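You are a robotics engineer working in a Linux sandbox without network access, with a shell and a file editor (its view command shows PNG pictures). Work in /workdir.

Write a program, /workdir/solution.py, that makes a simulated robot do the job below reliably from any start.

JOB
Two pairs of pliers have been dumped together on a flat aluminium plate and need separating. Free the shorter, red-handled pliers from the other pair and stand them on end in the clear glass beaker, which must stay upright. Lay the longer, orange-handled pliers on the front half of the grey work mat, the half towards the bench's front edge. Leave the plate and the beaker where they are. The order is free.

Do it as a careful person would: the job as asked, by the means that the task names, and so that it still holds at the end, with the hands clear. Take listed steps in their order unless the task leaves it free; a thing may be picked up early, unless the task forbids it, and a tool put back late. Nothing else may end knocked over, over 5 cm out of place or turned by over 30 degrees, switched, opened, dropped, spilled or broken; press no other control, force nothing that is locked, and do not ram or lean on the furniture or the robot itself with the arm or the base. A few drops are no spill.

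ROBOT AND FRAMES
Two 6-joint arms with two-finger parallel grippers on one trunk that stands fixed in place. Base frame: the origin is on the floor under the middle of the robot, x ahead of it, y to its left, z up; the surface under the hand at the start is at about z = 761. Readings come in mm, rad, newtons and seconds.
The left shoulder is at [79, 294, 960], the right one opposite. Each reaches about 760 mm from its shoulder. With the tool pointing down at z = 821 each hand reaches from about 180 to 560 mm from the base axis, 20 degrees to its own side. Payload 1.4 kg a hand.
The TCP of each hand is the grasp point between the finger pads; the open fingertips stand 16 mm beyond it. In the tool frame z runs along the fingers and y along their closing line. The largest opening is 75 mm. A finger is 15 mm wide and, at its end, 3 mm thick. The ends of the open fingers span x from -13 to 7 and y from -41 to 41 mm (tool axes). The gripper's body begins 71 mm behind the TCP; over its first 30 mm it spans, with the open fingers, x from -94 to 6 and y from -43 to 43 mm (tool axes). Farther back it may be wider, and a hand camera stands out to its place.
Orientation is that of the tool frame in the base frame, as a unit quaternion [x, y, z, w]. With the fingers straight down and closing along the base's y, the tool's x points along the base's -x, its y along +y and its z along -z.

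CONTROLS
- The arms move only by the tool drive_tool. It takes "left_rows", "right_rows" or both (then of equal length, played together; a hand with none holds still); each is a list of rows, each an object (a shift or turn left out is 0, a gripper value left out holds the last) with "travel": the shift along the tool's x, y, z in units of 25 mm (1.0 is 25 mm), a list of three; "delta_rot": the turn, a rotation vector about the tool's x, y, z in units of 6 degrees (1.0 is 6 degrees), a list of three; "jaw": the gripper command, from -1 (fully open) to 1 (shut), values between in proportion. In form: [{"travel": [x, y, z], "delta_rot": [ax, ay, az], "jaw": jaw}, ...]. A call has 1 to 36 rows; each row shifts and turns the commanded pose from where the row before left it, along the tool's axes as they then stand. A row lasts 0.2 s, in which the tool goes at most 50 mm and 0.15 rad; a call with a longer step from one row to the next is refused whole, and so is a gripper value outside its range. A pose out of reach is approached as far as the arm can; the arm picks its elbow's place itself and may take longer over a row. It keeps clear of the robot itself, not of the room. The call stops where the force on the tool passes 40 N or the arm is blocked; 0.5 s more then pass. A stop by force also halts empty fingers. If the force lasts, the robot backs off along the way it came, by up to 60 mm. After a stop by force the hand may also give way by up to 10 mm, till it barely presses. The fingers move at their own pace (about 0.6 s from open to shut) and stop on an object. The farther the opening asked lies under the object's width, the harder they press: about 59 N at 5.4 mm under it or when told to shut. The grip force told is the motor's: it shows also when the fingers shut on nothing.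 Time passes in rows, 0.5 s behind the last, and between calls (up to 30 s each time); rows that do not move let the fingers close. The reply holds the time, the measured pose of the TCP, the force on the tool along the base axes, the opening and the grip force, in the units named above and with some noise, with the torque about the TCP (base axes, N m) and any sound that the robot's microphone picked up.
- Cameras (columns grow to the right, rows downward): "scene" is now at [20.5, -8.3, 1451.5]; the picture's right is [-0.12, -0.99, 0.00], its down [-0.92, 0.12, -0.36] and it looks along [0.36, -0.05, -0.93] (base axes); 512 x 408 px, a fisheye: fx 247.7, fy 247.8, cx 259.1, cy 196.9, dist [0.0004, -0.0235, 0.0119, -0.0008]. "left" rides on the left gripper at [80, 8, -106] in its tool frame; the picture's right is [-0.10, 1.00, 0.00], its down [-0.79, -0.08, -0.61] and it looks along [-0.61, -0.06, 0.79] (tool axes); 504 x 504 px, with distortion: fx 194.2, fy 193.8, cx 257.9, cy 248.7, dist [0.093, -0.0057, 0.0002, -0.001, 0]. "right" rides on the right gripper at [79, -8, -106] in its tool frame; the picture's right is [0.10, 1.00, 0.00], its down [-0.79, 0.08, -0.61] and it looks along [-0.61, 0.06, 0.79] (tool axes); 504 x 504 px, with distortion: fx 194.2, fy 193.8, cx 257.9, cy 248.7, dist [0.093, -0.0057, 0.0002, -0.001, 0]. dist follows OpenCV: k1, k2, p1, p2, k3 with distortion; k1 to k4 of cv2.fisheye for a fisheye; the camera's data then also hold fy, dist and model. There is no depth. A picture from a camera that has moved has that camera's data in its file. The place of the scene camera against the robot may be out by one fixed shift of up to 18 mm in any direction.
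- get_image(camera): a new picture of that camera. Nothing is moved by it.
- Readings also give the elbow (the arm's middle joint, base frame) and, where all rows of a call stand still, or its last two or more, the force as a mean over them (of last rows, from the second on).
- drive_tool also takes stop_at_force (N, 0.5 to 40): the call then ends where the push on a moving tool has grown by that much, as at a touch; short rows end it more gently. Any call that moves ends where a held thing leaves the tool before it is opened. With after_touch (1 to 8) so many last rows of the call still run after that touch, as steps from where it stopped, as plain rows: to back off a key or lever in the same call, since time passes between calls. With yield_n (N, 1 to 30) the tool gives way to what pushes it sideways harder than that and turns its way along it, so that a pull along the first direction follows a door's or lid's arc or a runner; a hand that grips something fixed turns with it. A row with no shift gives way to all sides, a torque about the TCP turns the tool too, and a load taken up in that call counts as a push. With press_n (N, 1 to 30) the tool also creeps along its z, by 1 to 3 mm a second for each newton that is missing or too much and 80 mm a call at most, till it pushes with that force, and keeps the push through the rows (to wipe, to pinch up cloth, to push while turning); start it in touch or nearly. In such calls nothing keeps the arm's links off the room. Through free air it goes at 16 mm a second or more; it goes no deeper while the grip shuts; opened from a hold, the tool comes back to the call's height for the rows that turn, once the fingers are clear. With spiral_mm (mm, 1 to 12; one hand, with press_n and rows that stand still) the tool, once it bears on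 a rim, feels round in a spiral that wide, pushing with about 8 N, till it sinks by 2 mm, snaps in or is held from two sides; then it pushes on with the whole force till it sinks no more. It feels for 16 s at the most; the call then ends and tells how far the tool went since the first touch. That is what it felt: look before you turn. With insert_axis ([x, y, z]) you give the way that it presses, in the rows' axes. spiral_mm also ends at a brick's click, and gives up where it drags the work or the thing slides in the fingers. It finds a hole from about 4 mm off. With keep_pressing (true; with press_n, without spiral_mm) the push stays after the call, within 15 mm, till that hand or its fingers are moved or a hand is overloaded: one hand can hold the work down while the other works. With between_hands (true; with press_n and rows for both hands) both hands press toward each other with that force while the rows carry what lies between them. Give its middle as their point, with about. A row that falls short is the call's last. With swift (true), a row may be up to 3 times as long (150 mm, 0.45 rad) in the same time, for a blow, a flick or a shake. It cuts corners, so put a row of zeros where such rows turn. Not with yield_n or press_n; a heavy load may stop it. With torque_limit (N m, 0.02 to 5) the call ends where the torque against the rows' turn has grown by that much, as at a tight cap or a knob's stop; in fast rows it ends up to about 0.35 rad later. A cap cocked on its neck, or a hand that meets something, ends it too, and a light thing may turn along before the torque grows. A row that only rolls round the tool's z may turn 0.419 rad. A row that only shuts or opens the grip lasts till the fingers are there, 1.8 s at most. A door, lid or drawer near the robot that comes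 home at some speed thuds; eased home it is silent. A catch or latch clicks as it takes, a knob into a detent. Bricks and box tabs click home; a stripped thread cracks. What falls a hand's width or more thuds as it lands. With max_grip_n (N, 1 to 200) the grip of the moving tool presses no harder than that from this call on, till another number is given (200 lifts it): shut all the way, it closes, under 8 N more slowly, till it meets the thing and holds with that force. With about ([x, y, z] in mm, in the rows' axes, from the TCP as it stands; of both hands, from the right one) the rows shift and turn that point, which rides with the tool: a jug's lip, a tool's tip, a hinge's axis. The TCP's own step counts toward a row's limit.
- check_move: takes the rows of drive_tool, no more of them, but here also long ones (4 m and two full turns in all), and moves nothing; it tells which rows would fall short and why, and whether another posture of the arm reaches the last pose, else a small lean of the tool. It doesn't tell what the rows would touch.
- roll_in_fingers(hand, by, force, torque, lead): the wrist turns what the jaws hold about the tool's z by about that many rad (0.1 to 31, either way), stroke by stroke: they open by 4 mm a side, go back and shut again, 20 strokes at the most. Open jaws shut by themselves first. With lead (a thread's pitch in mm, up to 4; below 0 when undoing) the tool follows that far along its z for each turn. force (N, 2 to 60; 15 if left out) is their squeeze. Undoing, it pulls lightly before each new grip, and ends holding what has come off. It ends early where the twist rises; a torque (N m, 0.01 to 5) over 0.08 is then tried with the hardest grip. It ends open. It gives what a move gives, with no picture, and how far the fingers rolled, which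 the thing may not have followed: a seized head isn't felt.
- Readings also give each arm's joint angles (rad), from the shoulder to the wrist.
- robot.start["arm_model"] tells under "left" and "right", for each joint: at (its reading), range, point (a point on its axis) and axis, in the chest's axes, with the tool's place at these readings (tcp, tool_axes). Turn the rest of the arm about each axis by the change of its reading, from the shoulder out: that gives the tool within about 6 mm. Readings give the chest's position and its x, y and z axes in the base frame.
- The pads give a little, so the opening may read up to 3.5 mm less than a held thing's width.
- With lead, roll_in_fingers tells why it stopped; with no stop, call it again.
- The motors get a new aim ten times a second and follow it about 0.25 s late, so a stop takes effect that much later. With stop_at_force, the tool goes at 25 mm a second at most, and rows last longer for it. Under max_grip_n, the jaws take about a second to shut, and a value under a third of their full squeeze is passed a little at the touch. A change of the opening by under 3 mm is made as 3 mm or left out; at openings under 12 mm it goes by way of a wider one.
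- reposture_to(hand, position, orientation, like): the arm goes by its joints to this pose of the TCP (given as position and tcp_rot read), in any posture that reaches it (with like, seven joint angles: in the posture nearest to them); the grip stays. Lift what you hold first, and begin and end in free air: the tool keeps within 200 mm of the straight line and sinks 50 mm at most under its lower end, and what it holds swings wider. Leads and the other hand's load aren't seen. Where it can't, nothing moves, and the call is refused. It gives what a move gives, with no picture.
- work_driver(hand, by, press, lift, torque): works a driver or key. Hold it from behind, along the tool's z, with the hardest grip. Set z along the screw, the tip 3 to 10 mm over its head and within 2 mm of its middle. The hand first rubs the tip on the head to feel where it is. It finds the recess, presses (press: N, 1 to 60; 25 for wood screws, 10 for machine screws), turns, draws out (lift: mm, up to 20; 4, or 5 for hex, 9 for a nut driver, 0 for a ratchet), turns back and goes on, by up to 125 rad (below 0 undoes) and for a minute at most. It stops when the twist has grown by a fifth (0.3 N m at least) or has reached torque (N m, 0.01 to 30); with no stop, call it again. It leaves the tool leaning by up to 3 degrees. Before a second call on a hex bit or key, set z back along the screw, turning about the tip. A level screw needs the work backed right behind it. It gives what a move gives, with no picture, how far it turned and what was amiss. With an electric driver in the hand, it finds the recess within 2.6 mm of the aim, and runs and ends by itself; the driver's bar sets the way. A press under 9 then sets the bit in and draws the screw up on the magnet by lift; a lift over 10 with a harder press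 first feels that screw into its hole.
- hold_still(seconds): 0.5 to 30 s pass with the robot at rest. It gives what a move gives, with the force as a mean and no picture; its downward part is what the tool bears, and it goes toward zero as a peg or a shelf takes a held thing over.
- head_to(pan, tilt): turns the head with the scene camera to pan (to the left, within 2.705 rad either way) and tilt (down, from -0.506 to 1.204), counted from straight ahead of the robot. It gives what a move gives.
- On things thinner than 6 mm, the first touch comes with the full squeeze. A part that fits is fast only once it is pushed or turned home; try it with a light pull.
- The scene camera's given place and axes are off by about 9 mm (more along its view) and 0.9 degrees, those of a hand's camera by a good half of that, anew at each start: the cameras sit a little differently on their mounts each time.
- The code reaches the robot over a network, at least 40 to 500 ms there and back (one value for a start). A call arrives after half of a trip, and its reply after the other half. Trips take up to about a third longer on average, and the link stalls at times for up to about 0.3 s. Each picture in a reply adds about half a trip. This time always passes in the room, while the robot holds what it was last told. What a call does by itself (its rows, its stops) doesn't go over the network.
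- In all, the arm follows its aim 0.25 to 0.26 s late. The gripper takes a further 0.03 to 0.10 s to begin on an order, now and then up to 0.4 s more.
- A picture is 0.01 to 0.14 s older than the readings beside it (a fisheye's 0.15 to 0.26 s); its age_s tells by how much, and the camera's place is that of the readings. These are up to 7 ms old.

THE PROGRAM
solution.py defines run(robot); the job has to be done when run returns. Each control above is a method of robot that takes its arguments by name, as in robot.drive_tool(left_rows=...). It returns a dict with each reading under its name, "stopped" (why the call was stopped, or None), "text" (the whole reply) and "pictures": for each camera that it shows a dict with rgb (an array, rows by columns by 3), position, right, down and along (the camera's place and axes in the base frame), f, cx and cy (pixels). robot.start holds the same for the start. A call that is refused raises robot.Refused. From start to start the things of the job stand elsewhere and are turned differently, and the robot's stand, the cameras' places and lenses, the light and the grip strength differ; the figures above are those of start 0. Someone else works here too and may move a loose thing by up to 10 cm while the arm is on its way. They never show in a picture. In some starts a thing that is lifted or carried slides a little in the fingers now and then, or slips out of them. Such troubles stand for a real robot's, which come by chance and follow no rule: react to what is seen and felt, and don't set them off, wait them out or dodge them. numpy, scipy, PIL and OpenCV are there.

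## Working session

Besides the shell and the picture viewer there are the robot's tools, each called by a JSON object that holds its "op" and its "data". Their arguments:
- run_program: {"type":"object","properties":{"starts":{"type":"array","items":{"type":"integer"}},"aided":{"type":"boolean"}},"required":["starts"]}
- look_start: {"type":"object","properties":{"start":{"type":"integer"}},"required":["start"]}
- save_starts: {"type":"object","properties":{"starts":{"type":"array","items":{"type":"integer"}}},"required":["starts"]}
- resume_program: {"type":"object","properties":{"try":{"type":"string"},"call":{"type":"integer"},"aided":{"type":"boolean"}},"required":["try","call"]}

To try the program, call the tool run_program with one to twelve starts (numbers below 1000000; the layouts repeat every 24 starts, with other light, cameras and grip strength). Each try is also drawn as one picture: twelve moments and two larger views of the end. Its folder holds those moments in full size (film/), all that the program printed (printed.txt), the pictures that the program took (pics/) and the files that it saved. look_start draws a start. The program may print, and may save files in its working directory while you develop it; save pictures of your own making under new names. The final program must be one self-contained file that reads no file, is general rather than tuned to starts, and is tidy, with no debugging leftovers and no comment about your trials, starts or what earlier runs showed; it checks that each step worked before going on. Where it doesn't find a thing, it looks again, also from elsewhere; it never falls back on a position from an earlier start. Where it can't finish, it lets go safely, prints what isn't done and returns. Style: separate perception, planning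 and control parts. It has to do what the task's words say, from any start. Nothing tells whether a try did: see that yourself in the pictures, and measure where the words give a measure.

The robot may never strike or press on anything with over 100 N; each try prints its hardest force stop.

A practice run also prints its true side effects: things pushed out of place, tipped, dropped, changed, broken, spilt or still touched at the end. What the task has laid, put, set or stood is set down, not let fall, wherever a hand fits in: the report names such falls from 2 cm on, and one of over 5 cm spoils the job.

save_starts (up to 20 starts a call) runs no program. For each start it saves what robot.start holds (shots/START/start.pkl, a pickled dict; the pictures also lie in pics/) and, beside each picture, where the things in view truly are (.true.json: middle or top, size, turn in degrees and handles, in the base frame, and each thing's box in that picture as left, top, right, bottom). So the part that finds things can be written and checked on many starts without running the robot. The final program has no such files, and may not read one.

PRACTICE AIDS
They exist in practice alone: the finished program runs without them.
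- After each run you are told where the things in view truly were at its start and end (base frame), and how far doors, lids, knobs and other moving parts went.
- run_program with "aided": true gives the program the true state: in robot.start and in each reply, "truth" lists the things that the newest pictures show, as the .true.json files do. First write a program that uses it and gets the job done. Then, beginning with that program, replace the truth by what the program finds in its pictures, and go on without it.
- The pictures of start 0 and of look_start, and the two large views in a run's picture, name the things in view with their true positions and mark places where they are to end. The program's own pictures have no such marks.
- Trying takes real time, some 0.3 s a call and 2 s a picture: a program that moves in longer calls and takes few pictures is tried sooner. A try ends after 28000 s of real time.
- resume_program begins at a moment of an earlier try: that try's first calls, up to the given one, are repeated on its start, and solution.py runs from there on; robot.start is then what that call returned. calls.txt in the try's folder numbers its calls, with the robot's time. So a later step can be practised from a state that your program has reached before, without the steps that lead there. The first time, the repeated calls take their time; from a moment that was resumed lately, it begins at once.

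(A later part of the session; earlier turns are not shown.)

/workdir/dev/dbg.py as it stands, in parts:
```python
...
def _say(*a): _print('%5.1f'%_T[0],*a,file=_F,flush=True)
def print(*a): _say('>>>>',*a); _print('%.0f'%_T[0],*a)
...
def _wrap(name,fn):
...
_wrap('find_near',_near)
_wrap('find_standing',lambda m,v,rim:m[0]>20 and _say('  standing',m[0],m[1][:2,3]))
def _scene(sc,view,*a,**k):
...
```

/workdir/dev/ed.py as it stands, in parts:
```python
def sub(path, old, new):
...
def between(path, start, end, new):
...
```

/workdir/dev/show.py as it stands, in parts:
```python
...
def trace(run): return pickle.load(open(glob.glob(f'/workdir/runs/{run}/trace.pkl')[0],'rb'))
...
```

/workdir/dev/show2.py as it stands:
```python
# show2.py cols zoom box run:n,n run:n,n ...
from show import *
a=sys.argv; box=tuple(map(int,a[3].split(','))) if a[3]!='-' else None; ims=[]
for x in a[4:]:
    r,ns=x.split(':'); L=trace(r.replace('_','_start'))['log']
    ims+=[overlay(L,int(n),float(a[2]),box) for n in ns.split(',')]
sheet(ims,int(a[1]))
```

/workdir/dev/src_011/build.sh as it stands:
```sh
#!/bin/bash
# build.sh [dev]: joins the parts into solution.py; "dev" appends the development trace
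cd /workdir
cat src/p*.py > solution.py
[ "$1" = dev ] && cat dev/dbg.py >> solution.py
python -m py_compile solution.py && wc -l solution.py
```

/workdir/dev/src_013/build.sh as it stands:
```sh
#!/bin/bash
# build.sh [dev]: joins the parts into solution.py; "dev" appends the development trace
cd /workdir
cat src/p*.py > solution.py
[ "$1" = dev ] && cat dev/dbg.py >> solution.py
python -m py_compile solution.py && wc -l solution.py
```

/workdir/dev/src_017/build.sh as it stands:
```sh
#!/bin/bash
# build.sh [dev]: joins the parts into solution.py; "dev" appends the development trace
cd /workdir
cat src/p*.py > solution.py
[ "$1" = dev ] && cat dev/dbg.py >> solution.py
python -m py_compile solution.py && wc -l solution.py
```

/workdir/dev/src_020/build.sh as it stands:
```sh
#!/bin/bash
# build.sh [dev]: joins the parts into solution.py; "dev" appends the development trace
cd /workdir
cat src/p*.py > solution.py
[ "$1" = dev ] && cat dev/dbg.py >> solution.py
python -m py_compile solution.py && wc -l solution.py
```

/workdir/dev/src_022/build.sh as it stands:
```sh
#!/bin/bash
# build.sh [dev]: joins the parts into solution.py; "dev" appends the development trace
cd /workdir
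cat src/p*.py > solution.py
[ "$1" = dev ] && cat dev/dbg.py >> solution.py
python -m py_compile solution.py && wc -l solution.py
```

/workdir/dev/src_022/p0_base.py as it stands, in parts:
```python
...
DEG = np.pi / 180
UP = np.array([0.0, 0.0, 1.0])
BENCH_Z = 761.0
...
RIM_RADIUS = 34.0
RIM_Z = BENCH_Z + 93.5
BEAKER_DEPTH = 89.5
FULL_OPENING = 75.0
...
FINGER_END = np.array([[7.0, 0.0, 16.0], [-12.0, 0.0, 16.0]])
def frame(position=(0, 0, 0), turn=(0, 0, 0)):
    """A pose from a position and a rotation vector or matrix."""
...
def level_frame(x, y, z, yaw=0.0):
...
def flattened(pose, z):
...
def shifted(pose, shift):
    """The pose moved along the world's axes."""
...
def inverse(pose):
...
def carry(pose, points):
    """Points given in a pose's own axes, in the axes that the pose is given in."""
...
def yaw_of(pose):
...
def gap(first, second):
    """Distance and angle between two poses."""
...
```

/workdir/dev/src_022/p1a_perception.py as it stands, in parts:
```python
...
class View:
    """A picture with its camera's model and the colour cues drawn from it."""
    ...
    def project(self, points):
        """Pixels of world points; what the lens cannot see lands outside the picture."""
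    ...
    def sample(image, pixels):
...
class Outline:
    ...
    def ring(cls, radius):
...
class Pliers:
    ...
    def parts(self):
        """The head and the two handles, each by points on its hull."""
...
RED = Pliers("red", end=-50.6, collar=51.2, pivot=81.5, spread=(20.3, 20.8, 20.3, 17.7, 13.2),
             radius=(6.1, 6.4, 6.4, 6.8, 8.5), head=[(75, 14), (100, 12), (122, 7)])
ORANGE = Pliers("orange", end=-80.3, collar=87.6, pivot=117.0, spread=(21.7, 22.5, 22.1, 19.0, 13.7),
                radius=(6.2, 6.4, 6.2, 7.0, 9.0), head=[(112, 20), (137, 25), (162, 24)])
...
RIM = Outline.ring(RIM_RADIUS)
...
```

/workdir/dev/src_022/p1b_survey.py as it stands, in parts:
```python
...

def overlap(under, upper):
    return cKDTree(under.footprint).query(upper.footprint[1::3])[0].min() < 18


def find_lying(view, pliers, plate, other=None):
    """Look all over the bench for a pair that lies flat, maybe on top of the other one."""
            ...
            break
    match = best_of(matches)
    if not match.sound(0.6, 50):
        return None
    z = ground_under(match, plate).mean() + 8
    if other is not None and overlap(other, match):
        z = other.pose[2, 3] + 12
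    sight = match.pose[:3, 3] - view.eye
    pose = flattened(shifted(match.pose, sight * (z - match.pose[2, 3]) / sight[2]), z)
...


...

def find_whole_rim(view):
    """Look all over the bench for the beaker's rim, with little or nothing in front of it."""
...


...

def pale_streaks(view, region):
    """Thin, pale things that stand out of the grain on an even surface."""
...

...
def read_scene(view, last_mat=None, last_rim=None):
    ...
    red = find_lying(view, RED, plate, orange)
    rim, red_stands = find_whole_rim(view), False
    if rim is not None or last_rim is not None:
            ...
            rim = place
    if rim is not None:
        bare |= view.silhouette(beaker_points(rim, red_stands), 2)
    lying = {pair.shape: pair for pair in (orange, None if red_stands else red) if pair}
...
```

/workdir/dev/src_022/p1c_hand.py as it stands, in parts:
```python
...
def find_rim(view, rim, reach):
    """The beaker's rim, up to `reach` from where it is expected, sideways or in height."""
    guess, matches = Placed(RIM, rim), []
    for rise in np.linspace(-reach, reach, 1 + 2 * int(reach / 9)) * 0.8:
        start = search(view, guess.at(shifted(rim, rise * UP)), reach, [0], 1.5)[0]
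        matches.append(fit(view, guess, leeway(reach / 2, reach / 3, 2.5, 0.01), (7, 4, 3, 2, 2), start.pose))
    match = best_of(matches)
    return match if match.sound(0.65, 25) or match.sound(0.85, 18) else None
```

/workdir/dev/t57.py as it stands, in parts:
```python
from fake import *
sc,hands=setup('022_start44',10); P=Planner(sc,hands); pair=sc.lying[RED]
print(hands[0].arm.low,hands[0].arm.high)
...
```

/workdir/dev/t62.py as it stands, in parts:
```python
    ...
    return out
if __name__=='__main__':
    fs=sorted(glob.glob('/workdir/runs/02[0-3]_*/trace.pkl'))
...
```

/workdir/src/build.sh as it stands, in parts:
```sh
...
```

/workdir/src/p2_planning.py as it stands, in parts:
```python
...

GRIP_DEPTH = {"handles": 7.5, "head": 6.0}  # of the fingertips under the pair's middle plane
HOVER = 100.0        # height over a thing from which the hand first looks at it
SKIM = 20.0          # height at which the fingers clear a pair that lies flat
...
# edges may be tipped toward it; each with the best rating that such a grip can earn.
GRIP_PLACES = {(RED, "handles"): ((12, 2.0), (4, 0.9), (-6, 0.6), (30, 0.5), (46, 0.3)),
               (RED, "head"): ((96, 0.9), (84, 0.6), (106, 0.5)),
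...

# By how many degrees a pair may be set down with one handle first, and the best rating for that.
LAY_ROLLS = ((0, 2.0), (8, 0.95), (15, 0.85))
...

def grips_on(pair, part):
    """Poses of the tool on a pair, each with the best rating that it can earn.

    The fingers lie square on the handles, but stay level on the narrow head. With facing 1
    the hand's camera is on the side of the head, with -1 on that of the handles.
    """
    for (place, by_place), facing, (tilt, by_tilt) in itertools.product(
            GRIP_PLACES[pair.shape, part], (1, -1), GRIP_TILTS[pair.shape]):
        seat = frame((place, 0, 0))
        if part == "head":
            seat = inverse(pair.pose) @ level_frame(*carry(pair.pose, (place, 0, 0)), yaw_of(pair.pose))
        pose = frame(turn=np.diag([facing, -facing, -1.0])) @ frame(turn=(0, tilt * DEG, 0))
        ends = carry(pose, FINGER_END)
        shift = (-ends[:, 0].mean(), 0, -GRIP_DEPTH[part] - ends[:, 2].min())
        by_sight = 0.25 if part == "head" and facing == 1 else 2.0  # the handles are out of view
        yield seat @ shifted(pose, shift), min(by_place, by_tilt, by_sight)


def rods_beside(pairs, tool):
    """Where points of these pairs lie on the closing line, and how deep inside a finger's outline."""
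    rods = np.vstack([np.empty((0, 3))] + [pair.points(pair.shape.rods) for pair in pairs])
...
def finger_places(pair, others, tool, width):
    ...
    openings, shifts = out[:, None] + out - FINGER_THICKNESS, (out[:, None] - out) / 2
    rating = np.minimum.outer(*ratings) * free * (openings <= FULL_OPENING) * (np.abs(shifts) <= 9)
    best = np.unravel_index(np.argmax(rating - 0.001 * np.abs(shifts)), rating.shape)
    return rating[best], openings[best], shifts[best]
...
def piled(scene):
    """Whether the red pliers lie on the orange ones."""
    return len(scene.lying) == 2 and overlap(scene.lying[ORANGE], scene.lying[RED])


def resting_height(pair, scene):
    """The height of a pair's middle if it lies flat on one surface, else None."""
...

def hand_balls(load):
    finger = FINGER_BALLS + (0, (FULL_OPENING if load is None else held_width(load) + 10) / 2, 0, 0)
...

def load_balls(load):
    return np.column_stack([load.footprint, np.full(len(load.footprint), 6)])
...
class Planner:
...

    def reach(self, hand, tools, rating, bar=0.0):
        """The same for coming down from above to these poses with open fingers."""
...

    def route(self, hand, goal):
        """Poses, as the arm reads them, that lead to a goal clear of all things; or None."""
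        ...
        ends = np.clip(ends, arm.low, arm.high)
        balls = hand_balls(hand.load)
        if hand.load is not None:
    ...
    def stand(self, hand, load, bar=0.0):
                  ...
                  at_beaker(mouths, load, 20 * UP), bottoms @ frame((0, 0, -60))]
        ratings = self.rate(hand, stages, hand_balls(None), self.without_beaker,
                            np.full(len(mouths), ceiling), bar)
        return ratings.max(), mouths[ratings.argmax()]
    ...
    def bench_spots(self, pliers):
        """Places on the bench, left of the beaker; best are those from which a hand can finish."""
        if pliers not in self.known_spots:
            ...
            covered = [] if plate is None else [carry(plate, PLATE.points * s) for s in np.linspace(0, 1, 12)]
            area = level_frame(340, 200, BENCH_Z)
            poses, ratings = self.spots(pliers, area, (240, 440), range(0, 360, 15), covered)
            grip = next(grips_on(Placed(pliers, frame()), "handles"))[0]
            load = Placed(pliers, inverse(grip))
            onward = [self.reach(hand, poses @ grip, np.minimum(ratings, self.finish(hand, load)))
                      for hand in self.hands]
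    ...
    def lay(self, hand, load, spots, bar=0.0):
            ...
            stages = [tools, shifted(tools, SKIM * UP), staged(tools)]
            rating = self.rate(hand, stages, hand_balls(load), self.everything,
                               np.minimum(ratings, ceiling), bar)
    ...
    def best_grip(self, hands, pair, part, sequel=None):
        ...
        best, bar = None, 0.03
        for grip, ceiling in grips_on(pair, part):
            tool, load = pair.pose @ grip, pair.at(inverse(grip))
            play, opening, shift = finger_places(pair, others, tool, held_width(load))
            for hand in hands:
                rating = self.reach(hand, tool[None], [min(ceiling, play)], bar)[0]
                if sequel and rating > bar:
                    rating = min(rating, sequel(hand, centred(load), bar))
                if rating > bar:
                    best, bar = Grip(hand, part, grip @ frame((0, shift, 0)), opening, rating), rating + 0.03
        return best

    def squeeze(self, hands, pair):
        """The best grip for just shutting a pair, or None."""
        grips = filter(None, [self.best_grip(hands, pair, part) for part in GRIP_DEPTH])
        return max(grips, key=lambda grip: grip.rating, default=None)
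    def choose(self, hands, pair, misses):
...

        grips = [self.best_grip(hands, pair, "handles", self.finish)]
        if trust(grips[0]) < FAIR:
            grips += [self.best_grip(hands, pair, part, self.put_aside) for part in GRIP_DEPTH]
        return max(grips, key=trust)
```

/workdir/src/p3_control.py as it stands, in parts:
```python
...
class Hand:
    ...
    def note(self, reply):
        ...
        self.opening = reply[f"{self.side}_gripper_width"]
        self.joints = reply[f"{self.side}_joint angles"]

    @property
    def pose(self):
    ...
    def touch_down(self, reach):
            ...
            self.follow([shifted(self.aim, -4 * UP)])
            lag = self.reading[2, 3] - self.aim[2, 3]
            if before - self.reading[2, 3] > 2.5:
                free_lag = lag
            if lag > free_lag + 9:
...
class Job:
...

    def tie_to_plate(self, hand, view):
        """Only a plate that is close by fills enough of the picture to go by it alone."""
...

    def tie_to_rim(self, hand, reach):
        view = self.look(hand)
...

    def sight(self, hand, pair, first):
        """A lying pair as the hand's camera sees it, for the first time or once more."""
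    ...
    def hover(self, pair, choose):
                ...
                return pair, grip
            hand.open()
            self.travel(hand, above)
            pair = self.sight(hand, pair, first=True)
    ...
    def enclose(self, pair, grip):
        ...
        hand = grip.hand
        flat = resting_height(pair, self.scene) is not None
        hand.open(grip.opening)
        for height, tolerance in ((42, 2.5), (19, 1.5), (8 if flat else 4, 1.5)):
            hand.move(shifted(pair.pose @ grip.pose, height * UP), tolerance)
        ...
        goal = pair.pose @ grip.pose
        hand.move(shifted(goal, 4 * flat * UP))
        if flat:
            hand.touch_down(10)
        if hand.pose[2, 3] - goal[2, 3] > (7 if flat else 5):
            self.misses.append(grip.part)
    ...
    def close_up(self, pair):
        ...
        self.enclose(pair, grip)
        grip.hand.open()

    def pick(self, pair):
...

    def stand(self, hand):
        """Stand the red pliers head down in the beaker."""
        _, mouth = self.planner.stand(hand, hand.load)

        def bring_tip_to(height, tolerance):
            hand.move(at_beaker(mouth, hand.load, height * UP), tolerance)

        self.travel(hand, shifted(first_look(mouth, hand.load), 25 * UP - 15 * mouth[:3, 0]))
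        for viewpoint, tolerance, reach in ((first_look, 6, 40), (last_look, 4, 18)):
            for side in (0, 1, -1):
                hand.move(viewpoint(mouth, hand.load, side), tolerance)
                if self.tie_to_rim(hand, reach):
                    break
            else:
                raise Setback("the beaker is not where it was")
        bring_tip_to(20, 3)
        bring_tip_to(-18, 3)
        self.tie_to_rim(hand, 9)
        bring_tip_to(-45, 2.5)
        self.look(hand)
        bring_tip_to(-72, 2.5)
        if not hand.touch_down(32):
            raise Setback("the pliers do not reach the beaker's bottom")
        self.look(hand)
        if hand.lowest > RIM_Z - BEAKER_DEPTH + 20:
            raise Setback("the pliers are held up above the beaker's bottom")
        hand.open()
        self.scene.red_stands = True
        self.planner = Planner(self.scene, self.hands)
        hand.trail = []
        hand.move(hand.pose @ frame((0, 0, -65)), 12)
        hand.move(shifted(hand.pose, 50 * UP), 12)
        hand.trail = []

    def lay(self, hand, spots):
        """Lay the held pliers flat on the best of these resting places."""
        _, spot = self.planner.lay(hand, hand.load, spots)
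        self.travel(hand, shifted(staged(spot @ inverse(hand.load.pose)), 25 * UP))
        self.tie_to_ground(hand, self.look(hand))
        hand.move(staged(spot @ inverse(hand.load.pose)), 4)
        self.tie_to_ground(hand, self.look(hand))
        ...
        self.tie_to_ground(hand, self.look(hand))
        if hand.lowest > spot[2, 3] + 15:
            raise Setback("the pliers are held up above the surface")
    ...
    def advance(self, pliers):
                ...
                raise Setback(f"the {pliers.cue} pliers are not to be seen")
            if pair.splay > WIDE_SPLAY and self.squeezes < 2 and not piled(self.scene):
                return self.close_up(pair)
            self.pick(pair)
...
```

```bash
cd /workdir; cp -r src dev/src_023
cat dev/ed.py; cat > /tmp/e.py <<'E'
exec(open('dev/ed.py').read())
S='src/p1b_survey.py'
between(S,'def overlap(under, upper):','def find_lying','''def over(under, upper):
    """Which points of one pair's footprint lie over another pair."""
    return cKDTree(under.footprint).query(upper.footprint)[0] < 18


''')
sub(S,'''    z = ground_under(match, plate).mean() + 8
    if other is not None and overlap(other, match):
        z = other.pose[2, 3] + 12
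''','''    support = ground_under(match, plate)
    if other is not None:
        support[over(other, match)] = other.pose[2, 3] + 4
    z = support.mean() + 8
''')
between(S,'def find_whole_rim(view):','def pale_streaks','''def find_beaker(view, last_rim):
    """The beaker's rim: whole and anywhere on the bench, or else partly hidden where it last was."""
    def ring_near(pose, reach):
        return locate(view, Placed(RIM, pose), reach, [0], leeway(5, 2, 0.3, 0.01), (2, 1.5))

    rims = [ring_near(level_frame(x, y, RIM_Z), 60).pose
            for x in range(200, 561, 120) for y in range(-480, 481, 120)]
    rim = max(rims, key=lambda pose: wholeness(view, pose))
    if wholeness(view, rim) > 0.25:
        return flattened(rim, RIM_Z)
    return last_rim if last_rim is not None and ring_near(last_rim, 12).sound(0.4, 0) else None


def standing_hits(view, rim):
    """How well the picture bears out that the red pliers stand head down inside a rim."""
    x, y = np.mgrid[-140:141:2, -140:141:2]
    red = view.sample(view.red, view.project(carry(rim, np.stack([x, y, 12 + 0 * x], -1)))) > 0.2
    if red.sum() < 50 or np.hypot(np.median(x[red]), np.median(y[red])) > RIM_RADIUS + 9:
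        return 0
    foot = shifted(rim, -BEAKER_DEPTH * UP)
    stray = np.array([3, 6, 6, 0.3, 0.15, 0.15, 0.06])
    hits = 0
    for lean in [np.zeros(3), *(16 * DEG * RIM.normals[::12])]:
        for spin in np.arange(0, 180, 30) * DEG:
            pose = foot @ frame(-45 * np.cross(lean, UP), lean) @ head_down(spin)
            hits = max(hits, fit(view, Placed(RED, pose, 7 * DEG), stray, (4, 2, 1.5)).hits)
    return hits


''')
between(S,'    rim, red_stands = find_whole_rim(view), False','    if rim is not None:\n        bare |=','''    rim = find_beaker(view, last_rim)
    red_stands = rim is not None and standing_hits(view, rim) > (32 if red is None else red.hits)
''')
H='src/p1c_hand.py'
sub(H,'''    """The beaker's rim, up to `reach` from where it is expected, sideways or in height."""
''','''    """The beaker's rim, up to `reach` from where it is expected, sideways or in height.

    The darkest ring counts, since the beaker's wall and its shadow also show as faint lines.
    """
    def darkness(ring):
        return view.sample(view.line * view.open, view.project(ring.points(RIM.points))).sum()

''')
sub(H,'''    match = best_of(matches)
    return match if match.sound(0.65, 25)''','''    match = max(matches, key=darkness)
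    return match if match.sound(0.65, 25)''')
P='src/p2_planning.py'
sub(P,'overlap(scene.lying[ORANGE], scene.lying[RED])','over(scene.lying[ORANGE], scene.lying[RED])[1::3].any()')
E
python /tmp/e.py; grep -n "overlap" src/*.py
```

```text
def sub(path, old, new):
    s=open(path).read(); assert s.count(old)==1,(path,s.count(old),old); open(path,'w').write(s.replace(old,new))
def between(path, start, end, new):
    s=open(path).read(); i=s.index(start); j=s.index(end,i) if end else len(s); open(path,'w').write(s[:i]+new+s[j:])
```

```bash
cd /workdir/dev; cat > t63.py <<'E'
from fake import *
def setup2(run,n):
    T=trace(run); L=T['log']; E=[e for e in L if e['kind']=='scene']; e=[e for e in E if e['n']==n][0]
    sc=read_scene(View(e['pic']),E[0]['scene']['mat'],E[0]['scene']['rim']); hands=[Hand(NS(start=T['start']),s) for s in('left','right')]
    offs=[x['offset'] for x in L if x['kind']=='tie']
    for h in hands: h.offset=offs[0]
    return sc,hands
CASES=[('023_start40',10),('023_start41',10),('022_start44',10),('023_start27',9),('023_start47',15),('023_start32',31),('023_start26',9)]
if __name__=='__main__':
  for run,n in CASES:
    sc,hands=setup2(run,n); P=Planner(sc,hands); p=sc.lying[RED]; print('==',run,p.pose[:3,3],round(yaw_of(p.pose)/DEG),'splay',round(p.splay/DEG),'rim',sc.rim[:2,3],'piled',piled(sc))
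    for part,places in(('handles',(-36,-22,-6,12,30,46)),('head',(84,96,106))):
        GRIP_PLACES[RED,part]=[(x,1) for x in places]; GRIP_TILTS[RED]=[(t,1) for t in(-35,-22,-10,0,12,25,40)]
        rows=[]
        for g,c in grips_on(p,part):
            tool=p.pose@g; w=held_width(p.at(inverse(g)))
            if w>68: continue
            f=FINGER_BALLS+(0,min(75,w+20)/2,0,0); balls=np.vstack([f,f*(1,-1,1,1),BODY_BALLS])
            for h in hands:
                j,m=h.arm.solve(shifted(np.array([tool,shifted(tool,HOVER*UP)]),-h.offset)); r=P.room(h,j,balls,P.everything).min()
                if m.min()>.01 and r>0: rows.append((round(r),h.side[0],round(carry(g,FINGER_END)[:,0].mean()),int(np.sign(g[0,0])),round(np.degrees(np.arcsin(g[2,0]))),round(float(m.min()),2),round(P.put_aside(h,p.at(inverse(g))),2) if r>4 and len(rows)<60 else None))
        print(part,len(rows),' '.join(str(r).replace(' ','').replace("'",'').replace('np.float64','') for r in sorted(rows,key=lambda r:-r[0])[:12]))
E
time python t63.py
```

```text
== 023_start40 [ 447.  -176.7  770.8] 76 splay 13 rim [ 445.8 -183.8] piled False
handles 2 (1,r,46,-1,12,0.09,None) (0,l,46,-1,40,0.12,None)
head 9 (17,l,106,-1,39,0.23,(0.12)) (12,l,96,-1,39,0.22,(0.12)) (9,l,106,-1,24,0.09,(0.12)) (7,l,84,-1,39,0.2,(0.12)) (6,r,96,-1,-1,0.18,(0.11)) (5,l,84,-1,24,0.03,(0.12)) (4,l,96,-1,24,0.06,(0.12)) (3,r,106,-1,-1,0.14,None) (1,r,84,-1,-1,0.23,None)
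== 023_start41 [ 240.2 -213.2  768.8] 10 splay 0 rim [ 340.3 -273. ] piled False
handles 0 
head 5 (8,r,96,-1,25,0.06,(0.03)) (7,r,106,-1,25,0.03,(0.03)) (6,r,106,-1,12,0.31,(0.03)) (1,r,84,-1,25,0.1,None) (0,r,96,-1,12,0.34,None)
== 022_start44 [ 513.  -310.2  768.8] 99 splay 0 rim [ 308. -193.] piled False
handles 4 (6,r,46,1,-35,0.35,(0.13)) (5,r,30,-1,0,0.41,(0.1)) (3,r,46,-1,-10,0.37,None) (1,r,30,1,-35,0.38,None)
head 2 (1,r,84,1,-13,0.37,None) (0,r,84,1,-3,0.39,None)
== 023_start27 [374.4 -87.9 773.1] 114 splay 0 rim [ 324.2 -160.7] piled True
handles 34 (40,r,30,-1,25,0.22,0.0) (40,r,46,-1,12,0.34,0.0) (40,r,46,-1,25,0.17,0.0) (37,r,30,-1,12,0.36,0.0) (37,l,46,1,-35,0.7,(0.11)) (37,r,46,1,-35,0.02,(0.08)) (31,r,12,-1,40,0.07,0.0) (30,r,12,-1,25,0.26,0.0) (29,r,12,-1,12,0.39,0.0) (27,l,30,1,-35,0.67,(0.11)) (27,r,30,1,-35,0.06,(0.06)) (25,r,46,-1,0,0.46,0.0)
head 43 (40,l,84,1,-37,0.8,(0.11)) (40,r,84,1,-24,0.06,(0.06)) (40,r,84,-1,14,0.23,0.0) (40,r,84,-1,27,0.01,(0.06)) (40,l,96,1,-37,0.77,(0.11)) (40,l,96,1,-24,0.68,(0.11)) (40,r,96,1,-24,0.03,(0.08)) (40,r,96,-1,2,0.37,0.0) (40,r,96,-1,14,0.2,0.0) (40,l,106,1,-37,0.73,(0.11)) (40,l,106,1,-24,0.71,(0.11)) (40,r,106,1,-24,0.01,(0.1))
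== 023_start47 [ 409.8 -134.8  775.7] 90 splay 10 rim [ 412.7 -166.5] piled True
handles 9 (35,l,46,1,-35,0.42,(0.12)) (31,r,30,-1,25,0.06,(0.1)) (30,r,30,-1,12,0.28,(0.11)) (26,l,30,1,-35,0.38,(0.12)) (26,r,46,-1,12,0.24,(0.11)) (17,r,46,-1,0,0.43,(0.09)) (15,l,46,1,-22,0.22,(0.12)) (11,l,30,1,-22,0.15,(0.12)) (0,r,30,1,-10,0.08,None)
head 17 (40,l,84,1,-36,0.5,(0.12)) (40,l,96,1,-36,0.53,(0.12)) (40,l,96,1,-23,0.38,(0.12)) (40,l,106,1,-36,0.54,(0.12)) (40,l,106,1,-23,0.41,(0.12)) (40,r,106,-1,13,0.04,(0.11)) (39,r,96,-1,13,0.08,(0.1)) (35,l,84,1,-23,0.35,(0.12)) (33,r,84,-1,13,0.13,(0.1)) (32,l,106,1,-11,0.25,(0.12)) (23,l,96,1,-11,0.21,(0.12)) (17,l,106,1,-1,0.03,(0.12))
== 023_start32 [ 312.8 -196.2  772.6] 66 splay 0 rim [ 384.7 -228.5] piled True
handles 26 (25,r,46,-1,25,0.09,(0.11)) (23,l,46,-1,12,0.1,(0.13)) (22,r,46,-1,12,0.34,(0.11)) (20,l,46,-1,25,0.15,(0.13)) (19,l,46,-1,40,0.17,(0.13)) (15,r,-36,1,25,0.25,(0.12)) (14,r,-36,1,12,0.11,(0.1)) (14,l,30,-1,25,0.11,(0.13)) (14,r,30,-1,25,0.13,(0.11)) (14,l,30,-1,40,0.13,(0.13)) (11,l,46,1,-35,0.26,(0.13)) (11,r,46,-1,0,0.56,(0.11))
head 35 (40,r,84,-1,13,0.22,(0.11)) (40,r,96,-1,13,0.19,(0.1)) (40,l,96,-1,41,0.3,(0.13)) (40,r,106,-1,13,0.16,(0.1)) (40,l,106,-1,41,0.33,(0.13)) (37,l,106,1,-23,0.24,(0.13)) (36,l,84,-1,41,0.27,(0.13)) (34,l,84,1,-36,0.33,(0.13)) (32,r,106,-1,1,0.43,(0.1)) (30,l,84,-1,1,0.12,(0.13)) (30,r,84,-1,1,0.47,(0.1)) (30,l,96,1,-23,0.22,(0.13))
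== 023_start26 [ 304.2 -217.7  768.5] 56 splay 0 rim [ 389.2 -220.8] piled False
handles 11 (33,r,-22,1,12,0.02,(0.03)) (32,r,-36,1,12,0.08,(0.04)) (27,r,-36,-1,-35,0.28,(0.1)) (26,r,-22,1,25,0.17,(0.03)) (23,r,-36,1,25,0.25,(0.03)) (21,r,-6,1,25,0.08,(0.03)) (18,r,-22,-1,-35,0.3,(0.1)) (8,r,-6,-1,-35,0.32,(0.1)) (7,r,12,1,40,0.1,(0.03)) (5,r,-36,-1,-22,0.4,(0.07)) (2,r,-22,-1,-22,0.44,None)
head 4 (14,r,106,-1,-9,0.66,0.0) (9,r,96,-1,-9,0.68,0.0) (7,r,84,-1,1,0.54,0.0) (5,r,106,-1,-21,0.77,(0.09))
real	0m58.303s
user	0m56.255s
sys	0m0.545s
```

```bash
cd /workdir; awk '$1>=200 && $1<=300' runs/023_start45/trace.txt | grep -v "ground" | sed -E 's/ +/ /g' | cut -c1-170; cd dev; python show2.py 5 0.8 - 023_45:25,26,27,30,32,33,34,35,36,37
```

```text
201.2 sweep left [366.9 112.3 886.8] lag [-3.1 1.2 3.8] 0.6deg
201.2 #24 tie d [0.9 4.1 2.4] offset [16.3 28.5 3.3] twist [ 1.2 2. -1.2]
201.2 #24 near 93/94 [422.3 100.2 778.9] [138.9 -2.6 -0.6] splay 0.1
201.2 PICK orange ['handles', 'finish'] ('0.85', 'left', 50, 1, 0, 0.0, 74)
205.5 move to [383. 134.3 831.7] left [ 0.2 -0.3 -2.2] 0.4deg lag [ 3.2 -1.8 1.8]
205.5 #25 tie d [0.1 0.5 0.3] offset [16.4 29.1 3.6] twist [ 1. 2. -1.1]
205.5 #25 near 87/94 [422.6 99.7 776.6] [138.6 -1.3 1.4] splay 0.1
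208.7 move to [383.5 134.5 805.3] left [ 0.1 0.5 -0.1] 0.4deg lag [ 1.6 -2.9 4.1]
208.7 #26 tie d [-1. -1.6 0.8] offset [15.4 27.4 4.3] twist [ 0.8 2.4 -0.8]
208.7 #26 near 85/94 [423.1 98.8 776. ] [138.5 -0.6 0.1] splay 0.1
210.7 move to [383.8 133.5 789. ] left [ 0.2 -0.9 0.4] 0.5deg lag [ 0.9 -3.7 4.3]
210.7 #27 tie d [-0.3 0.4 -0. ] offset [15.1 27.8 4.3] twist [ 0.7 2.3 -0.9]
210.7 #27 near 84/93 [423.3 98.5 774.6] [138.8 -0.9 1.3] splay 0.3
216.4 move to [384.1 133.1 783.9] left [ 0.1 -0. 5.3] 0.3deg lag [ 0.3 -3.6 18.3]
216.4 >>>> Setback: the fingers do not get round the orange pliers.
216.4 move to [382.8 133. 789.6] left [ 1.4 0.2 -0.3] 1.2deg lag [ 0.3 -3.6 18.3]
218.8 move to [381.7 133.3 805.8] left [-2.1 2.8 -4.4] 0.7deg lag [-0.4 -0.1 -5.9]
220.3 move to [382.3 134.5 829.5] left [-3. 3.7 -1. ] 0.5deg lag [-3.4 3.6 -6.9]
222.3 move to [382.1 140.9 890.1] left [ 1.3 -1.6 0.1] 0.7deg lag [-2.1 2.1 -6.8]
227.4 sweep left [ 258.6 411.2 1035.2] lag [2.4 0.4 0.4] 0.5deg
228.7 standing 85 [ 453. -120.7]
228.7 #28 SCENE plate [383.6 101.1] rim [ 425. -162.7] stands True {'orange': [425, 101, 774, 139, 0, 94]}
228.7 PICK orange ['handles', 'finish'] ('0.85', 'left', 50, 1, 0, 0.0, 74)
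228.7 PICK orange ['handles', 'put_aside'] ('0.53', 'left', 50, 1, 12, 0.0, 75)
228.7 PICK orange ['head', 'put_aside'] ('0.25', 'left', 88, 1, 11, -0.0, 74)
241.6 sweep left [341. 130.8 887.3] lag [-1.9 0.4 2.7] 0.8deg
241.6 #29 tie d [-0.8 -1.2 -1.1] offset [15.5 27.4 2.2] twist [ 0.9 0.8 -1.1]
241.6 #29 near 94/94 [422.1 100.6 777.8] [138.7 -1.7 -0.9] splay 0.1
241.6 PICK orange ['handles', 'finish'] ('0.85', 'left', 50, 1, 0, 0.0, 74)
241.6 PICK orange ['handles', 'put_aside'] ('0.53', 'left', 50, 1, 0, 0.0, 74)
241.6 PICK orange ['head', 'put_aside'] ('0.25', 'left', 88, 1, 10, -0.2, 75)
246.7 move to [356.6 158.1 834.5] left [ 0.4 -0.3 -1.6] 0.2deg lag [ 2.7 -2.1 4.3]
246.7 #30 tie d [ 0.1 -0.1 -0.2] offset [15.6 27.3 2. ] twist [ 0.2 0.5 -1.1]
246.7 #30 near 73/80 [421.8 100.2 776.1] [138.4 -0.4 -1.4] splay 0.1
248.8 move to [356.4 158.1 807.9] left [1. 0.5 0.7] 0.5deg lag [ 1.7 -1.7 4.2]
248.8 #31 tie d [ 1.4 -1.5 2.6] offset [17.1 25.8 4.6] twist [ 0.9 2.1 -1. ]
248.8 #31 near 63/69 [422.9 99.7 775.1] [139. -1. -0.] splay 0.2
250.7 move to [357.2 157.1 792.8] left [ 1.1 -0.1 0.4] 0.7deg lag [ 1.9 -1.7 4.3]
250.7 #32 tie d [ 1.1 -0.5 2.1] offset [18.2 25.3 6.7] twist [ 1.7 3.7 -1. ]
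250.7 #32 near 53/59 [424.1 98.8 773.5] [139.1 -1.3 0.3] splay 0.3
256.5 move to [358.4 156.1 787.6] left [ 1.1 -0.4 2.9] 0.4deg lag [ 8.4 -4.4 15.9]
258.3 shut 48.0 fingers 5 [-3.2 -0.9 0. ]
262.5 #33 held 60/66 change [ 12.3 0.3 -19.7] [ -1.3 -26.9 1.5] grip at [81.9 1.2 -2.5] splay -0.1
262.5 #33 tie d [-0.9 -0.5 -1.1] offset [17.3 24.8 5.7] twist [ 1. 2.5 -1. ]
262.5 LAY 0.85 (array([536.7, 128.3, 775.7]), array([ 97., -0., -15.]))
268.0 sweep left [458.4 149.9 831.3] lag [-10.5 5.8 -16. ] 4.1deg
268.0 #34 held 66/72 change [-11. 1.3 -26.2] [ 0.8 -14.2 0.1] grip at [95.8 -1.5 0.1] splay 0.1
268.0 #34 tie d [-4.6 3.1 -6.4] offset [12.7 27.9 -0.8] twist [ 2.4 1.3 -0.6]
272.8 move to [486.4 182.9 831.2] left [-2.1 0.3 -0.9] 1.1deg lag [-16.1 7.6 -25.2]
272.8 #35 held 62/80 change [-19.9 0.6 -23.1] [ 0.1 -9.5 1.4] grip at [118. -2.2 3.8] splay 0.3
272.8 #35 tie d [-0.1 0.8 -2.3] offset [12.6 28.6 -3.1] twist [ 2.1 1. -1.4]
277.0 !! drive_tool None | ['heard: thud']
280.4 move to [528.4 204.9 799.9] left [-3.6 1.3 -2.7] 1.1deg lag [-15.1 8.4 -24.5]
280.4 #36 held FAILED 20/94 change [-39.3 -0.2 3. ] [ 2.6 -1.7 3. ] grip at [157. -9.3 -3.3] splay 0.3
280.4 #36 tie d [ 0.1 0.4 -0.7] offset [12.8 29. -3.8] twist [ 1.9 0.4 -1.7]
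286.4 move to [528.4 204.9 793.9] left [ 2.8 -1.1 2.9] 0.6deg lag [-5.8 4. -4.4]
292.4 touch True lowest z 776.1 ypr [ 97.3 0.7 -15.5] lag [-3.7 5.2 0.1]
292.4 #37 held FAILED 36/92 change [-21. 0.5 -7.9] [ 1.6 -3.4 0.2] grip at [139.3 -6.7 3.4] splay 0.2
292.4 #37 tie d [0.6 0.3 1.7] offset [13.4 29.3 -2.1] twist [ 2. 0.3 -1.2]
296.9 move to [532.4 205.3 809. ] left [-2.3 -1.6 0.9] 0.6deg lag [-3.5 -0.7 -5.2]
298.8 move to [487.4 205.3 844. ] left [6.2 0.8 2.5] 1.0deg lag [ 2.7 0.2 -2.6]
```

View /workdir/dev/a.png

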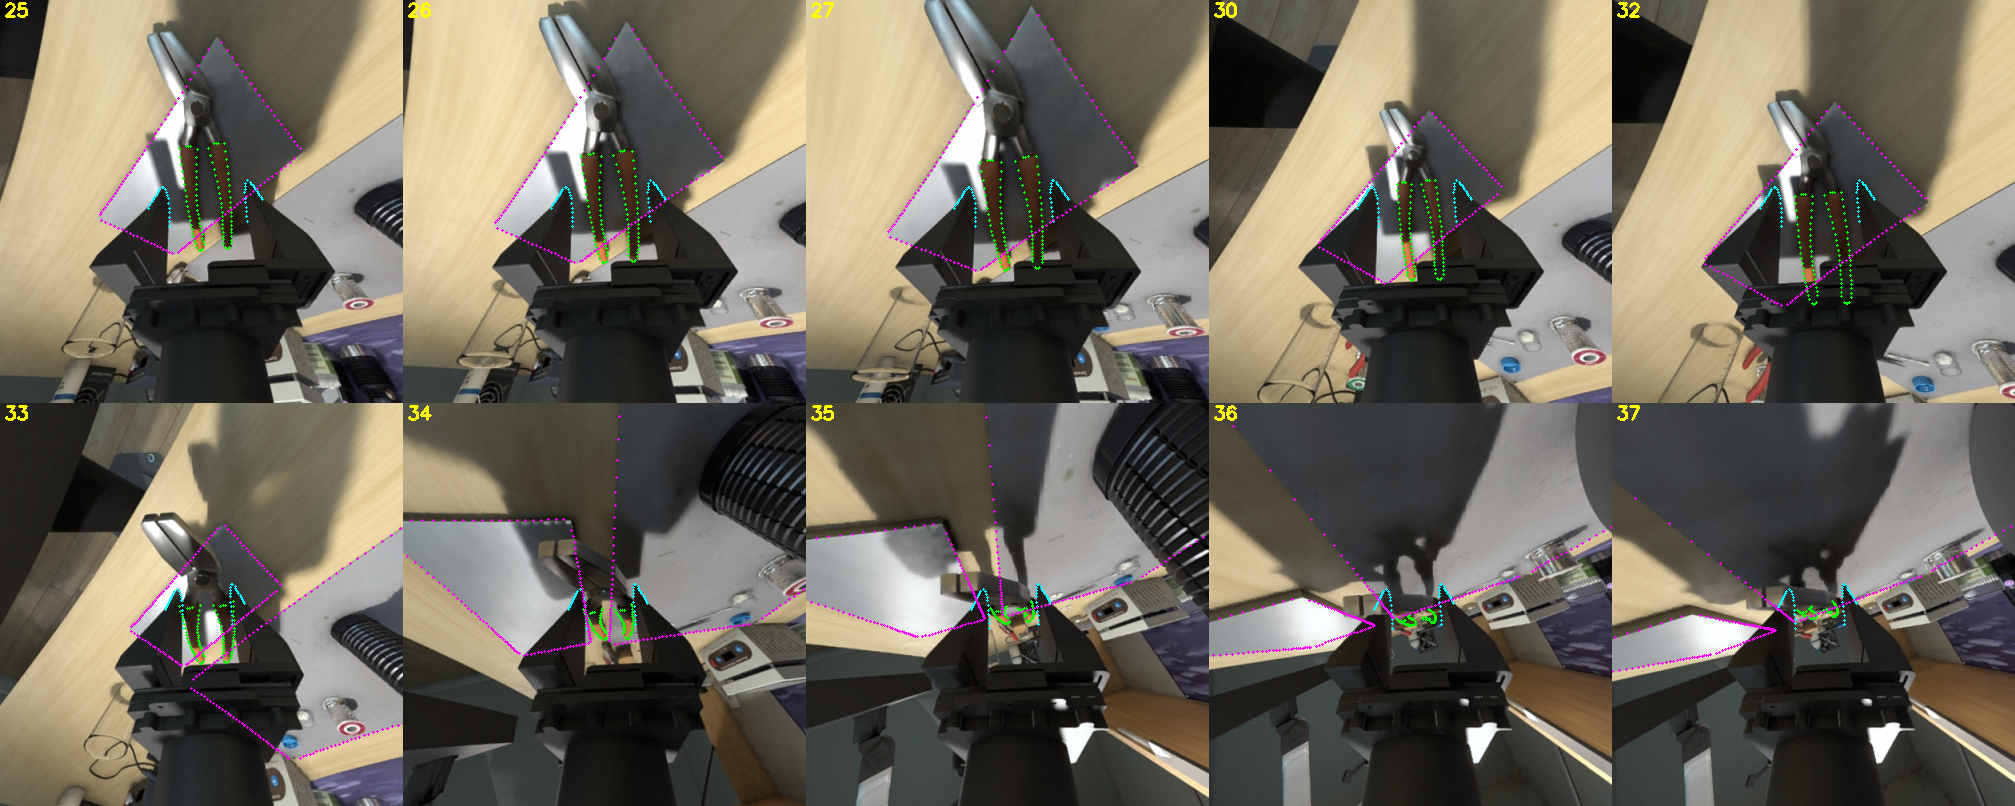

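```bash
cd /workdir; cat > /tmp/e.py <<'E'
exec(open('dev/ed.py').read())
P='src/p2_planning.py'
sub(P,'''GRIP_DEPTH = {"handles": 7.5, "head": 6.0}  # of the fingertips under the pair's middle plane
''','''GRIP_DEPTH = {"handles": 7.5, "joint": 6.0, "head": 6.0}  # of the fingertips under the pair's middle
''')
between(P,'GRIP_PLACES = {','# By how many degrees a pair may be set down','''GRIP_PLACES = {(RED, "handles"): ((12, 2.0), (4, 0.9), (-6, 0.6), (30, 0.5), (-22, 0.4), (46, 0.3), (-36, 0.3)),
               (RED, "joint"): ((82, 0.6),),
               (RED, "head"): ((96, 0.9), (106, 0.5)),
               (ORANGE, "handles"): ((50, 2.0), (30, 0.95), (66, 0.9), (8, 0.6), (82, 0.3), (-15, 0.2)),
               (ORANGE, "head"): ((88, 0.9), (95, 0.6))}
GRIP_TILTS = {RED: ((25, 2.0), (30, 2.0), (20, 0.95), (12, 0.9), (0, 0.9), (-10, 0.5), (-22, 0.3)),
              ORANGE: ((12, 2.0), (24, 2.0), (0, 0.9), (-10, 0.5), (-22, 0.3))}

# The parts by which a pair hangs safely in the fingers.
FIRM_PARTS = {RED: ("handles", "joint", "head"), ORANGE: ("handles",)}

''')
between(P,'def grips_on(pair, part):','def rods_beside','''def grips_on(pair, part):
    """Poses of the tool on a pair, each with the best rating that it can earn.

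    The fingers lie square on the handles, but stay level on the narrow parts. With facing 1
    the hand's camera is on the side of the head, with -1 on that of the handles; only from
    there does it see the handles while the fingers are over the narrow parts.
    """
    facings = (1, -1) if part == "handles" else (-1,)
    for (place, by_place), facing, (tilt, by_tilt) in itertools.product(
            GRIP_PLACES[pair.shape, part], facings, GRIP_TILTS[pair.shape]):
        seat = frame((place, 0, 0))
        if part != "handles":
            seat = inverse(pair.pose) @ level_frame(*carry(pair.pose, (place, 0, 0)), yaw_of(pair.pose))
        pose = frame(turn=np.diag([facing, -facing, -1.0])) @ frame(turn=(0, tilt * DEG, 0))
        ends = carry(pose, FINGER_END)
        shift = (-ends[:, 0].mean(), 0, -GRIP_DEPTH[part] - ends[:, 2].min())
        yield seat @ shifted(pose, shift), min(by_place, by_tilt)


''')
sub(P,'''    rating = np.minimum.outer(*ratings) * free * (openings <= FULL_OPENING) * (np.abs(shifts) <= 9)
''','''    fitting = (openings <= min(width + 30, FULL_OPENING)) & (np.abs(shifts) <= 9)
    rating = np.minimum.outer(*ratings) * free * fitting
''')
between(P,'def resting_height','def resting_height','''def over_pile(scene, tool):
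    """Whether the fingers, at this pose, have the lower pair of a pile under them."""
    return piled(scene) and cKDTree(scene.lying[ORANGE].footprint).query(tool[:3, 3])[0] < 55


def astride(pair, scene):
    """Whether the beaker stands between a pair's handles, so that they must not be shut."""
    if scene.rim is None:
        return False
    x, y, _ = carry(inverse(pair.pose), scene.rim[:3, 3])
    return pair.shape.end - RIM_RADIUS < x < pair.shape.collar and abs(y) < 20


''')
between(P,'def hand_balls(load):','def load_balls','''def hand_balls(opening=FULL_OPENING):
    finger = FINGER_BALLS + (0, opening / 2, 0, 0)
    return np.vstack([finger, finger * (1, -1, 1, 1), BODY_BALLS])


''')
between(P,'    def reach(self','    def route','''    def reach(self, hand, tools, opening, rating, bar=0.0):
        """The same for coming down from above to these poses with open fingers."""
        stages = [tools, shifted(tools, HOVER * UP)]
        return self.rate(hand, stages, hand_balls(opening), self.everything, rating, bar)

''')
sub(P,'balls = hand_balls(hand.load)','balls = hand_balls(hand.opening)')
sub(P,'''        ratings = self.rate(hand, stages, hand_balls(None), self.without_beaker,
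                            np.full(len(mouths), ceiling), bar)''','''        ratings = self.rate(hand, stages, hand_balls(), self.without_beaker, np.full(len(mouths), ceiling), bar)''')
sub(P,'stages, hand_balls(load), self.everything,','stages, hand_balls(held_width(load) + 10), self.everything,')
sub(P,'"""Places on the bench, left of the beaker; best are those from which a hand can finish."""','"""Places on the bench before the mat; best are those from which a hand can finish."""')
sub(P,'''            area = level_frame(340, 200, BENCH_Z)
            poses, ratings = self.spots(pliers, area, (240, 440), range(0, 360, 15), covered)''','''            area = level_frame(340, -20, BENCH_Z)
            poses, ratings = self.spots(pliers, area, (240, 880), range(0, 360, 15), covered)''')
sub(P,'self.reach(hand, poses @ grip, np.minimum','self.reach(hand, poses @ grip, FULL_OPENING, np.minimum')
between(P,'        for grip, ceiling in grips_on(pair, part):','    def squeeze','''        for grip, ceiling in grips_on(pair, part):
            load = pair.at(inverse(grip))
            play, opening, shift = finger_places(pair, others, pair.pose @ grip, held_width(load))
            grip = grip @ frame((0, shift, 0))
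            for hand in hands:
                rating = self.reach(hand, pair.pose @ grip[None], opening, [min(ceiling, play)], bar)[0]
                if sequel and rating > bar:
                    rating = min(rating, sequel(hand, centred(load), bar))
                if rating > bar:
                    best, bar = Grip(hand, part, grip, opening, rating), rating + 0.03
        return best

''')
sub(P,'[self.best_grip(hands, pair, part) for part in GRIP_DEPTH]','[self.best_grip(hands, pair, part) for part in ("handles", "head")]')
sub(P,'''        grips = [self.best_grip(hands, pair, "handles", self.finish)]
''','''        if astride(pair, self.scene):
            return self.best_grip(hands, pair, "joint", self.put_aside)
        grips = [self.best_grip(hands, pair, "handles", self.finish)]
''')
sub(P,'self.put_aside) for part in GRIP_DEPTH]','self.put_aside) for part in FIRM_PARTS[pair.shape]]')

C='src/p3_control.py'
sub(C,'''        self.joints = reply[f"{self.side}_joint angles"]
''','''        self.joints = reply[f"{self.side}_joint angles"]
        self.support = reply[f"{self.side}_wrist_force"][2]
''')
sub(C,'''            lag = self.reading[2, 3] - self.aim[2, 3]
            if before''','''            lag = self.reading[2, 3] - self.aim[2, 3]
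            _say('    step %.1f lag %.1f F %.1f'%(before-self.reading[2,3],lag,self.support))
            if before''')
sub(C,'''    def tie_to_plate(self''','''    def watch(self, hand, planned):
        """The same for a load whose way has been planned, which holds only while it sits much as then."""
        view = self.look(hand)
        distance, angle = gap(inverse(hand.load.pose), inverse(planned.pose))
        if distance > 15 or angle > 10 * DEG:
            raise Setback("the pliers have shifted in the fingers")
        return view

    def tie_to_plate(self''')
between(C,'    def tie_to_rim(self','    def sight(self','''    def tie_to_rim(self, hand, view, reach):
        return hand.tie(view, find_rim(view, self.scene.rim, reach), self.scene.rim)

''')
sub(C,'''        flat = resting_height(pair, self.scene) is not None
        hand.open(grip.opening)
        for height, tolerance in ((42, 2.5), (19, 1.5), (8 if flat else 4, 1.5)):''','''        by_touch = not over_pile(self.scene, pair.pose @ grip.pose)
        hand.open(grip.opening)
        for height, tolerance in ((42, 2.5), (19, 1.5), (8 if by_touch else 4, 1.5)):''')
sub(C,'''        hand.move(shifted(goal, 4 * flat * UP))
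        if flat:
            hand.touch_down(10)
        if hand.pose[2, 3] - goal[2, 3] > (7 if flat else 5):''','''        hand.move(shifted(goal, 4 * by_touch * UP))
        if by_touch:
            hand.touch_down(10)
        if hand.pose[2, 3] - goal[2, 3] > (7 if by_touch else 5):''')
sub(C,'        grip.hand.open()\n','        grip.hand.open(grip.opening)\n')
between(C,'    def stand(self, hand):','        hand.open()\n        self.scene.red_stands','''    def stand(self, hand):
        """Stand the red pliers head down in the beaker."""
        load = hand.load
        _, mouth = self.planner.stand(hand, load)

        def look():
            view = self.watch(hand, load)
            if not hand.load_seen:
                raise Setback("the pliers are not to be seen in the fingers")
            return view

        def find_beaker_from(viewpoint, tolerance, reach):
            """Tells by how far the hand was off."""
            offset = hand.offset
            for side in (0, 1, -1):
                hand.move(viewpoint(mouth, hand.load, side), tolerance)
                if self.tie_to_rim(hand, look(), reach):
                    return np.linalg.norm(hand.offset - offset)
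            raise Setback("the beaker is not where it was")

        def bring_tip_to(height, tolerance):
            if hand.move(at_beaker(mouth, hand.load, height * UP), tolerance) > 10:
                raise Setback("the pliers do not go into the beaker")

        self.travel(hand, shifted(first_look(mouth, load), 25 * UP - 15 * mouth[:3, 0]))
        find_beaker_from(first_look, 6, 40)
        if not any(find_beaker_from(last_look, 4, 18) < 13 for _ in range(3)):
            raise Setback("the beaker's place is in doubt")
        bring_tip_to(20, 3)
        bring_tip_to(-18, 3)
        self.tie_to_rim(hand, look(), 9)
        bring_tip_to(-45, 2.5)
        look()
        bring_tip_to(-72, 2.5)
        if not hand.touch_down(32):
            raise Setback("the pliers do not reach the beaker's bottom")
        look()
        if hand.lowest > RIM_Z - BEAKER_DEPTH + 20:
            raise Setback("the pliers are held up above the beaker's bottom")
''')
between(C,'        _, spot = self.planner.lay(hand, hand.load, spots)','        if hand.lowest > spot','''        load = hand.load
        _, spot = self.planner.lay(hand, load, spots)

        def look():
            self.tie_to_ground(hand, self.watch(hand, load))

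        self.travel(hand, shifted(staged(spot @ inverse(load.pose)), 25 * UP))
        look()
        hand.move(staged(spot @ inverse(hand.load.pose)), 4)
        look()
        hand.move(shifted(spot, SKIM * UP) @ inverse(hand.load.pose), 2.5)
        look()
        hand.move(shifted(spot, 14 * UP) @ inverse(hand.load.pose), 2)
        if not hand.touch_down(36):
            raise Setback("the pliers do not reach the surface")
        self.tie_to_ground(hand, self.look(hand))
''')
sub(C,'''            if pair.splay > WIDE_SPLAY and self.squeezes < 2 and not piled(self.scene):
''','''            hemmed_in = piled(self.scene) or astride(pair, self.scene)
            if pair.splay > WIDE_SPLAY and self.squeezes < 2 and not hemmed_in:
''')
sub('dev/dbg.py',"_wrap('find_standing',lambda m,v,rim:m[0]>20 and _say('  standing',m[0],m[1][:2,3]))","_wrap('standing_hits',lambda m,v,rim:m>20 and _say('  standing',m))")
E
python /tmp/e.py; python - <<'E'
import glob,re,numpy as np
R=[]
for f in sorted(glob.glob('/workdir/runs/02[0-2]_*/trace.txt')+glob.glob('/workdir/runs/019_*/trace.txt')):
    on=False
    for l in open(f):
        if 'STAND' in l or 'LAY' in l: on=True; g0=None; cum=np.zeros(3)
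        if 'SCENE' in l: on=False
        if on and ' held ' in l and 'FAILED' not in l:
            a=[np.array([float(x) for x in b.split()]) for b in re.findall(r'\[([^\]]*)\]',l)]
            cum+=a[1]; g0=a[2] if g0 is None else g0
            R.append((np.linalg.norm(a[2]-g0),np.linalg.norm(cum),f.split('/')[-2],l.split()[0]))
for r in sorted(R,key=lambda r:-r[0])[:4]: print(r)
for r in sorted(R,key=lambda r:-r[1])[:6]: print(r)
E
grep -n "^1[0-9][0-9] \|^[6-9][0-9] " runs/023_start26/calls.txt | head -3; grep " 5[5-9]\.[0-9] s" runs/023_start26/calls.txt
```

```text
60:60 93.8 s drive_tool
61:61 94.9 s head_to
62:62 95.1 s get_image
32 56.5 s drive_tool
33 57.6 s head_to
34 57.7 s get_imageTraceback (most recent call last):
  File "<stdin>", line 10, in <module>
IndexError: list index out of range
```

```bash
cd /workdir; cat > dev/shifts.py <<'E'
import glob,re,numpy as np
R=[]
for f in sorted(glob.glob('/workdir/runs/02[0-2]_*/trace.txt')+glob.glob('/workdir/runs/019_*/trace.txt')):
    on=False
    for l in open(f):
        if 'STAND' in l or 'LAY' in l: on=True; g0=None; cum=np.zeros(3)
        if 'SCENE' in l: on=False
        if on and re.search(r'#\d+ held \d',l):
            a=[np.array([float(x) for x in b.split()]) for b in re.findall(r'\[([^\]]*)\]',l)]
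            cum+=a[1]; g0=a[2] if g0 is None else g0
            R.append((round(np.linalg.norm(a[2]-g0),1),round(np.linalg.norm(cum),1),f.split('/')[-2],l.split()[0]))
for r in sorted(R,key=lambda r:-r[0])[:4]: print(*r)
for r in sorted(R,key=lambda r:-r[1])[:6]: print(*r)
E
python dev/shifts.py; src/build.sh dev
```

```text
7.9 5.9 021_start30 164.0
7.8 6.0 021_start30 175.4
7.7 6.4 021_start30 160.9
5.5 6.4 019_start18 178.6
1.9 8.5 020_start15 204.5
2.0 8.5 020_start15 218.6
1.7 8.4 020_start17 137.1
1.0 7.2 021_start35 179.5
5.5 6.4 019_start18 178.6
7.7 6.4 021_start30 160.9
1779 solution.py
```

```bash
cd /workdir; sed -i 's/angle > 10 \* DEG:/angle > 12 * DEG:/' src/p3_control.py; src/build.sh dev
```

```text
1779 solution.py
```

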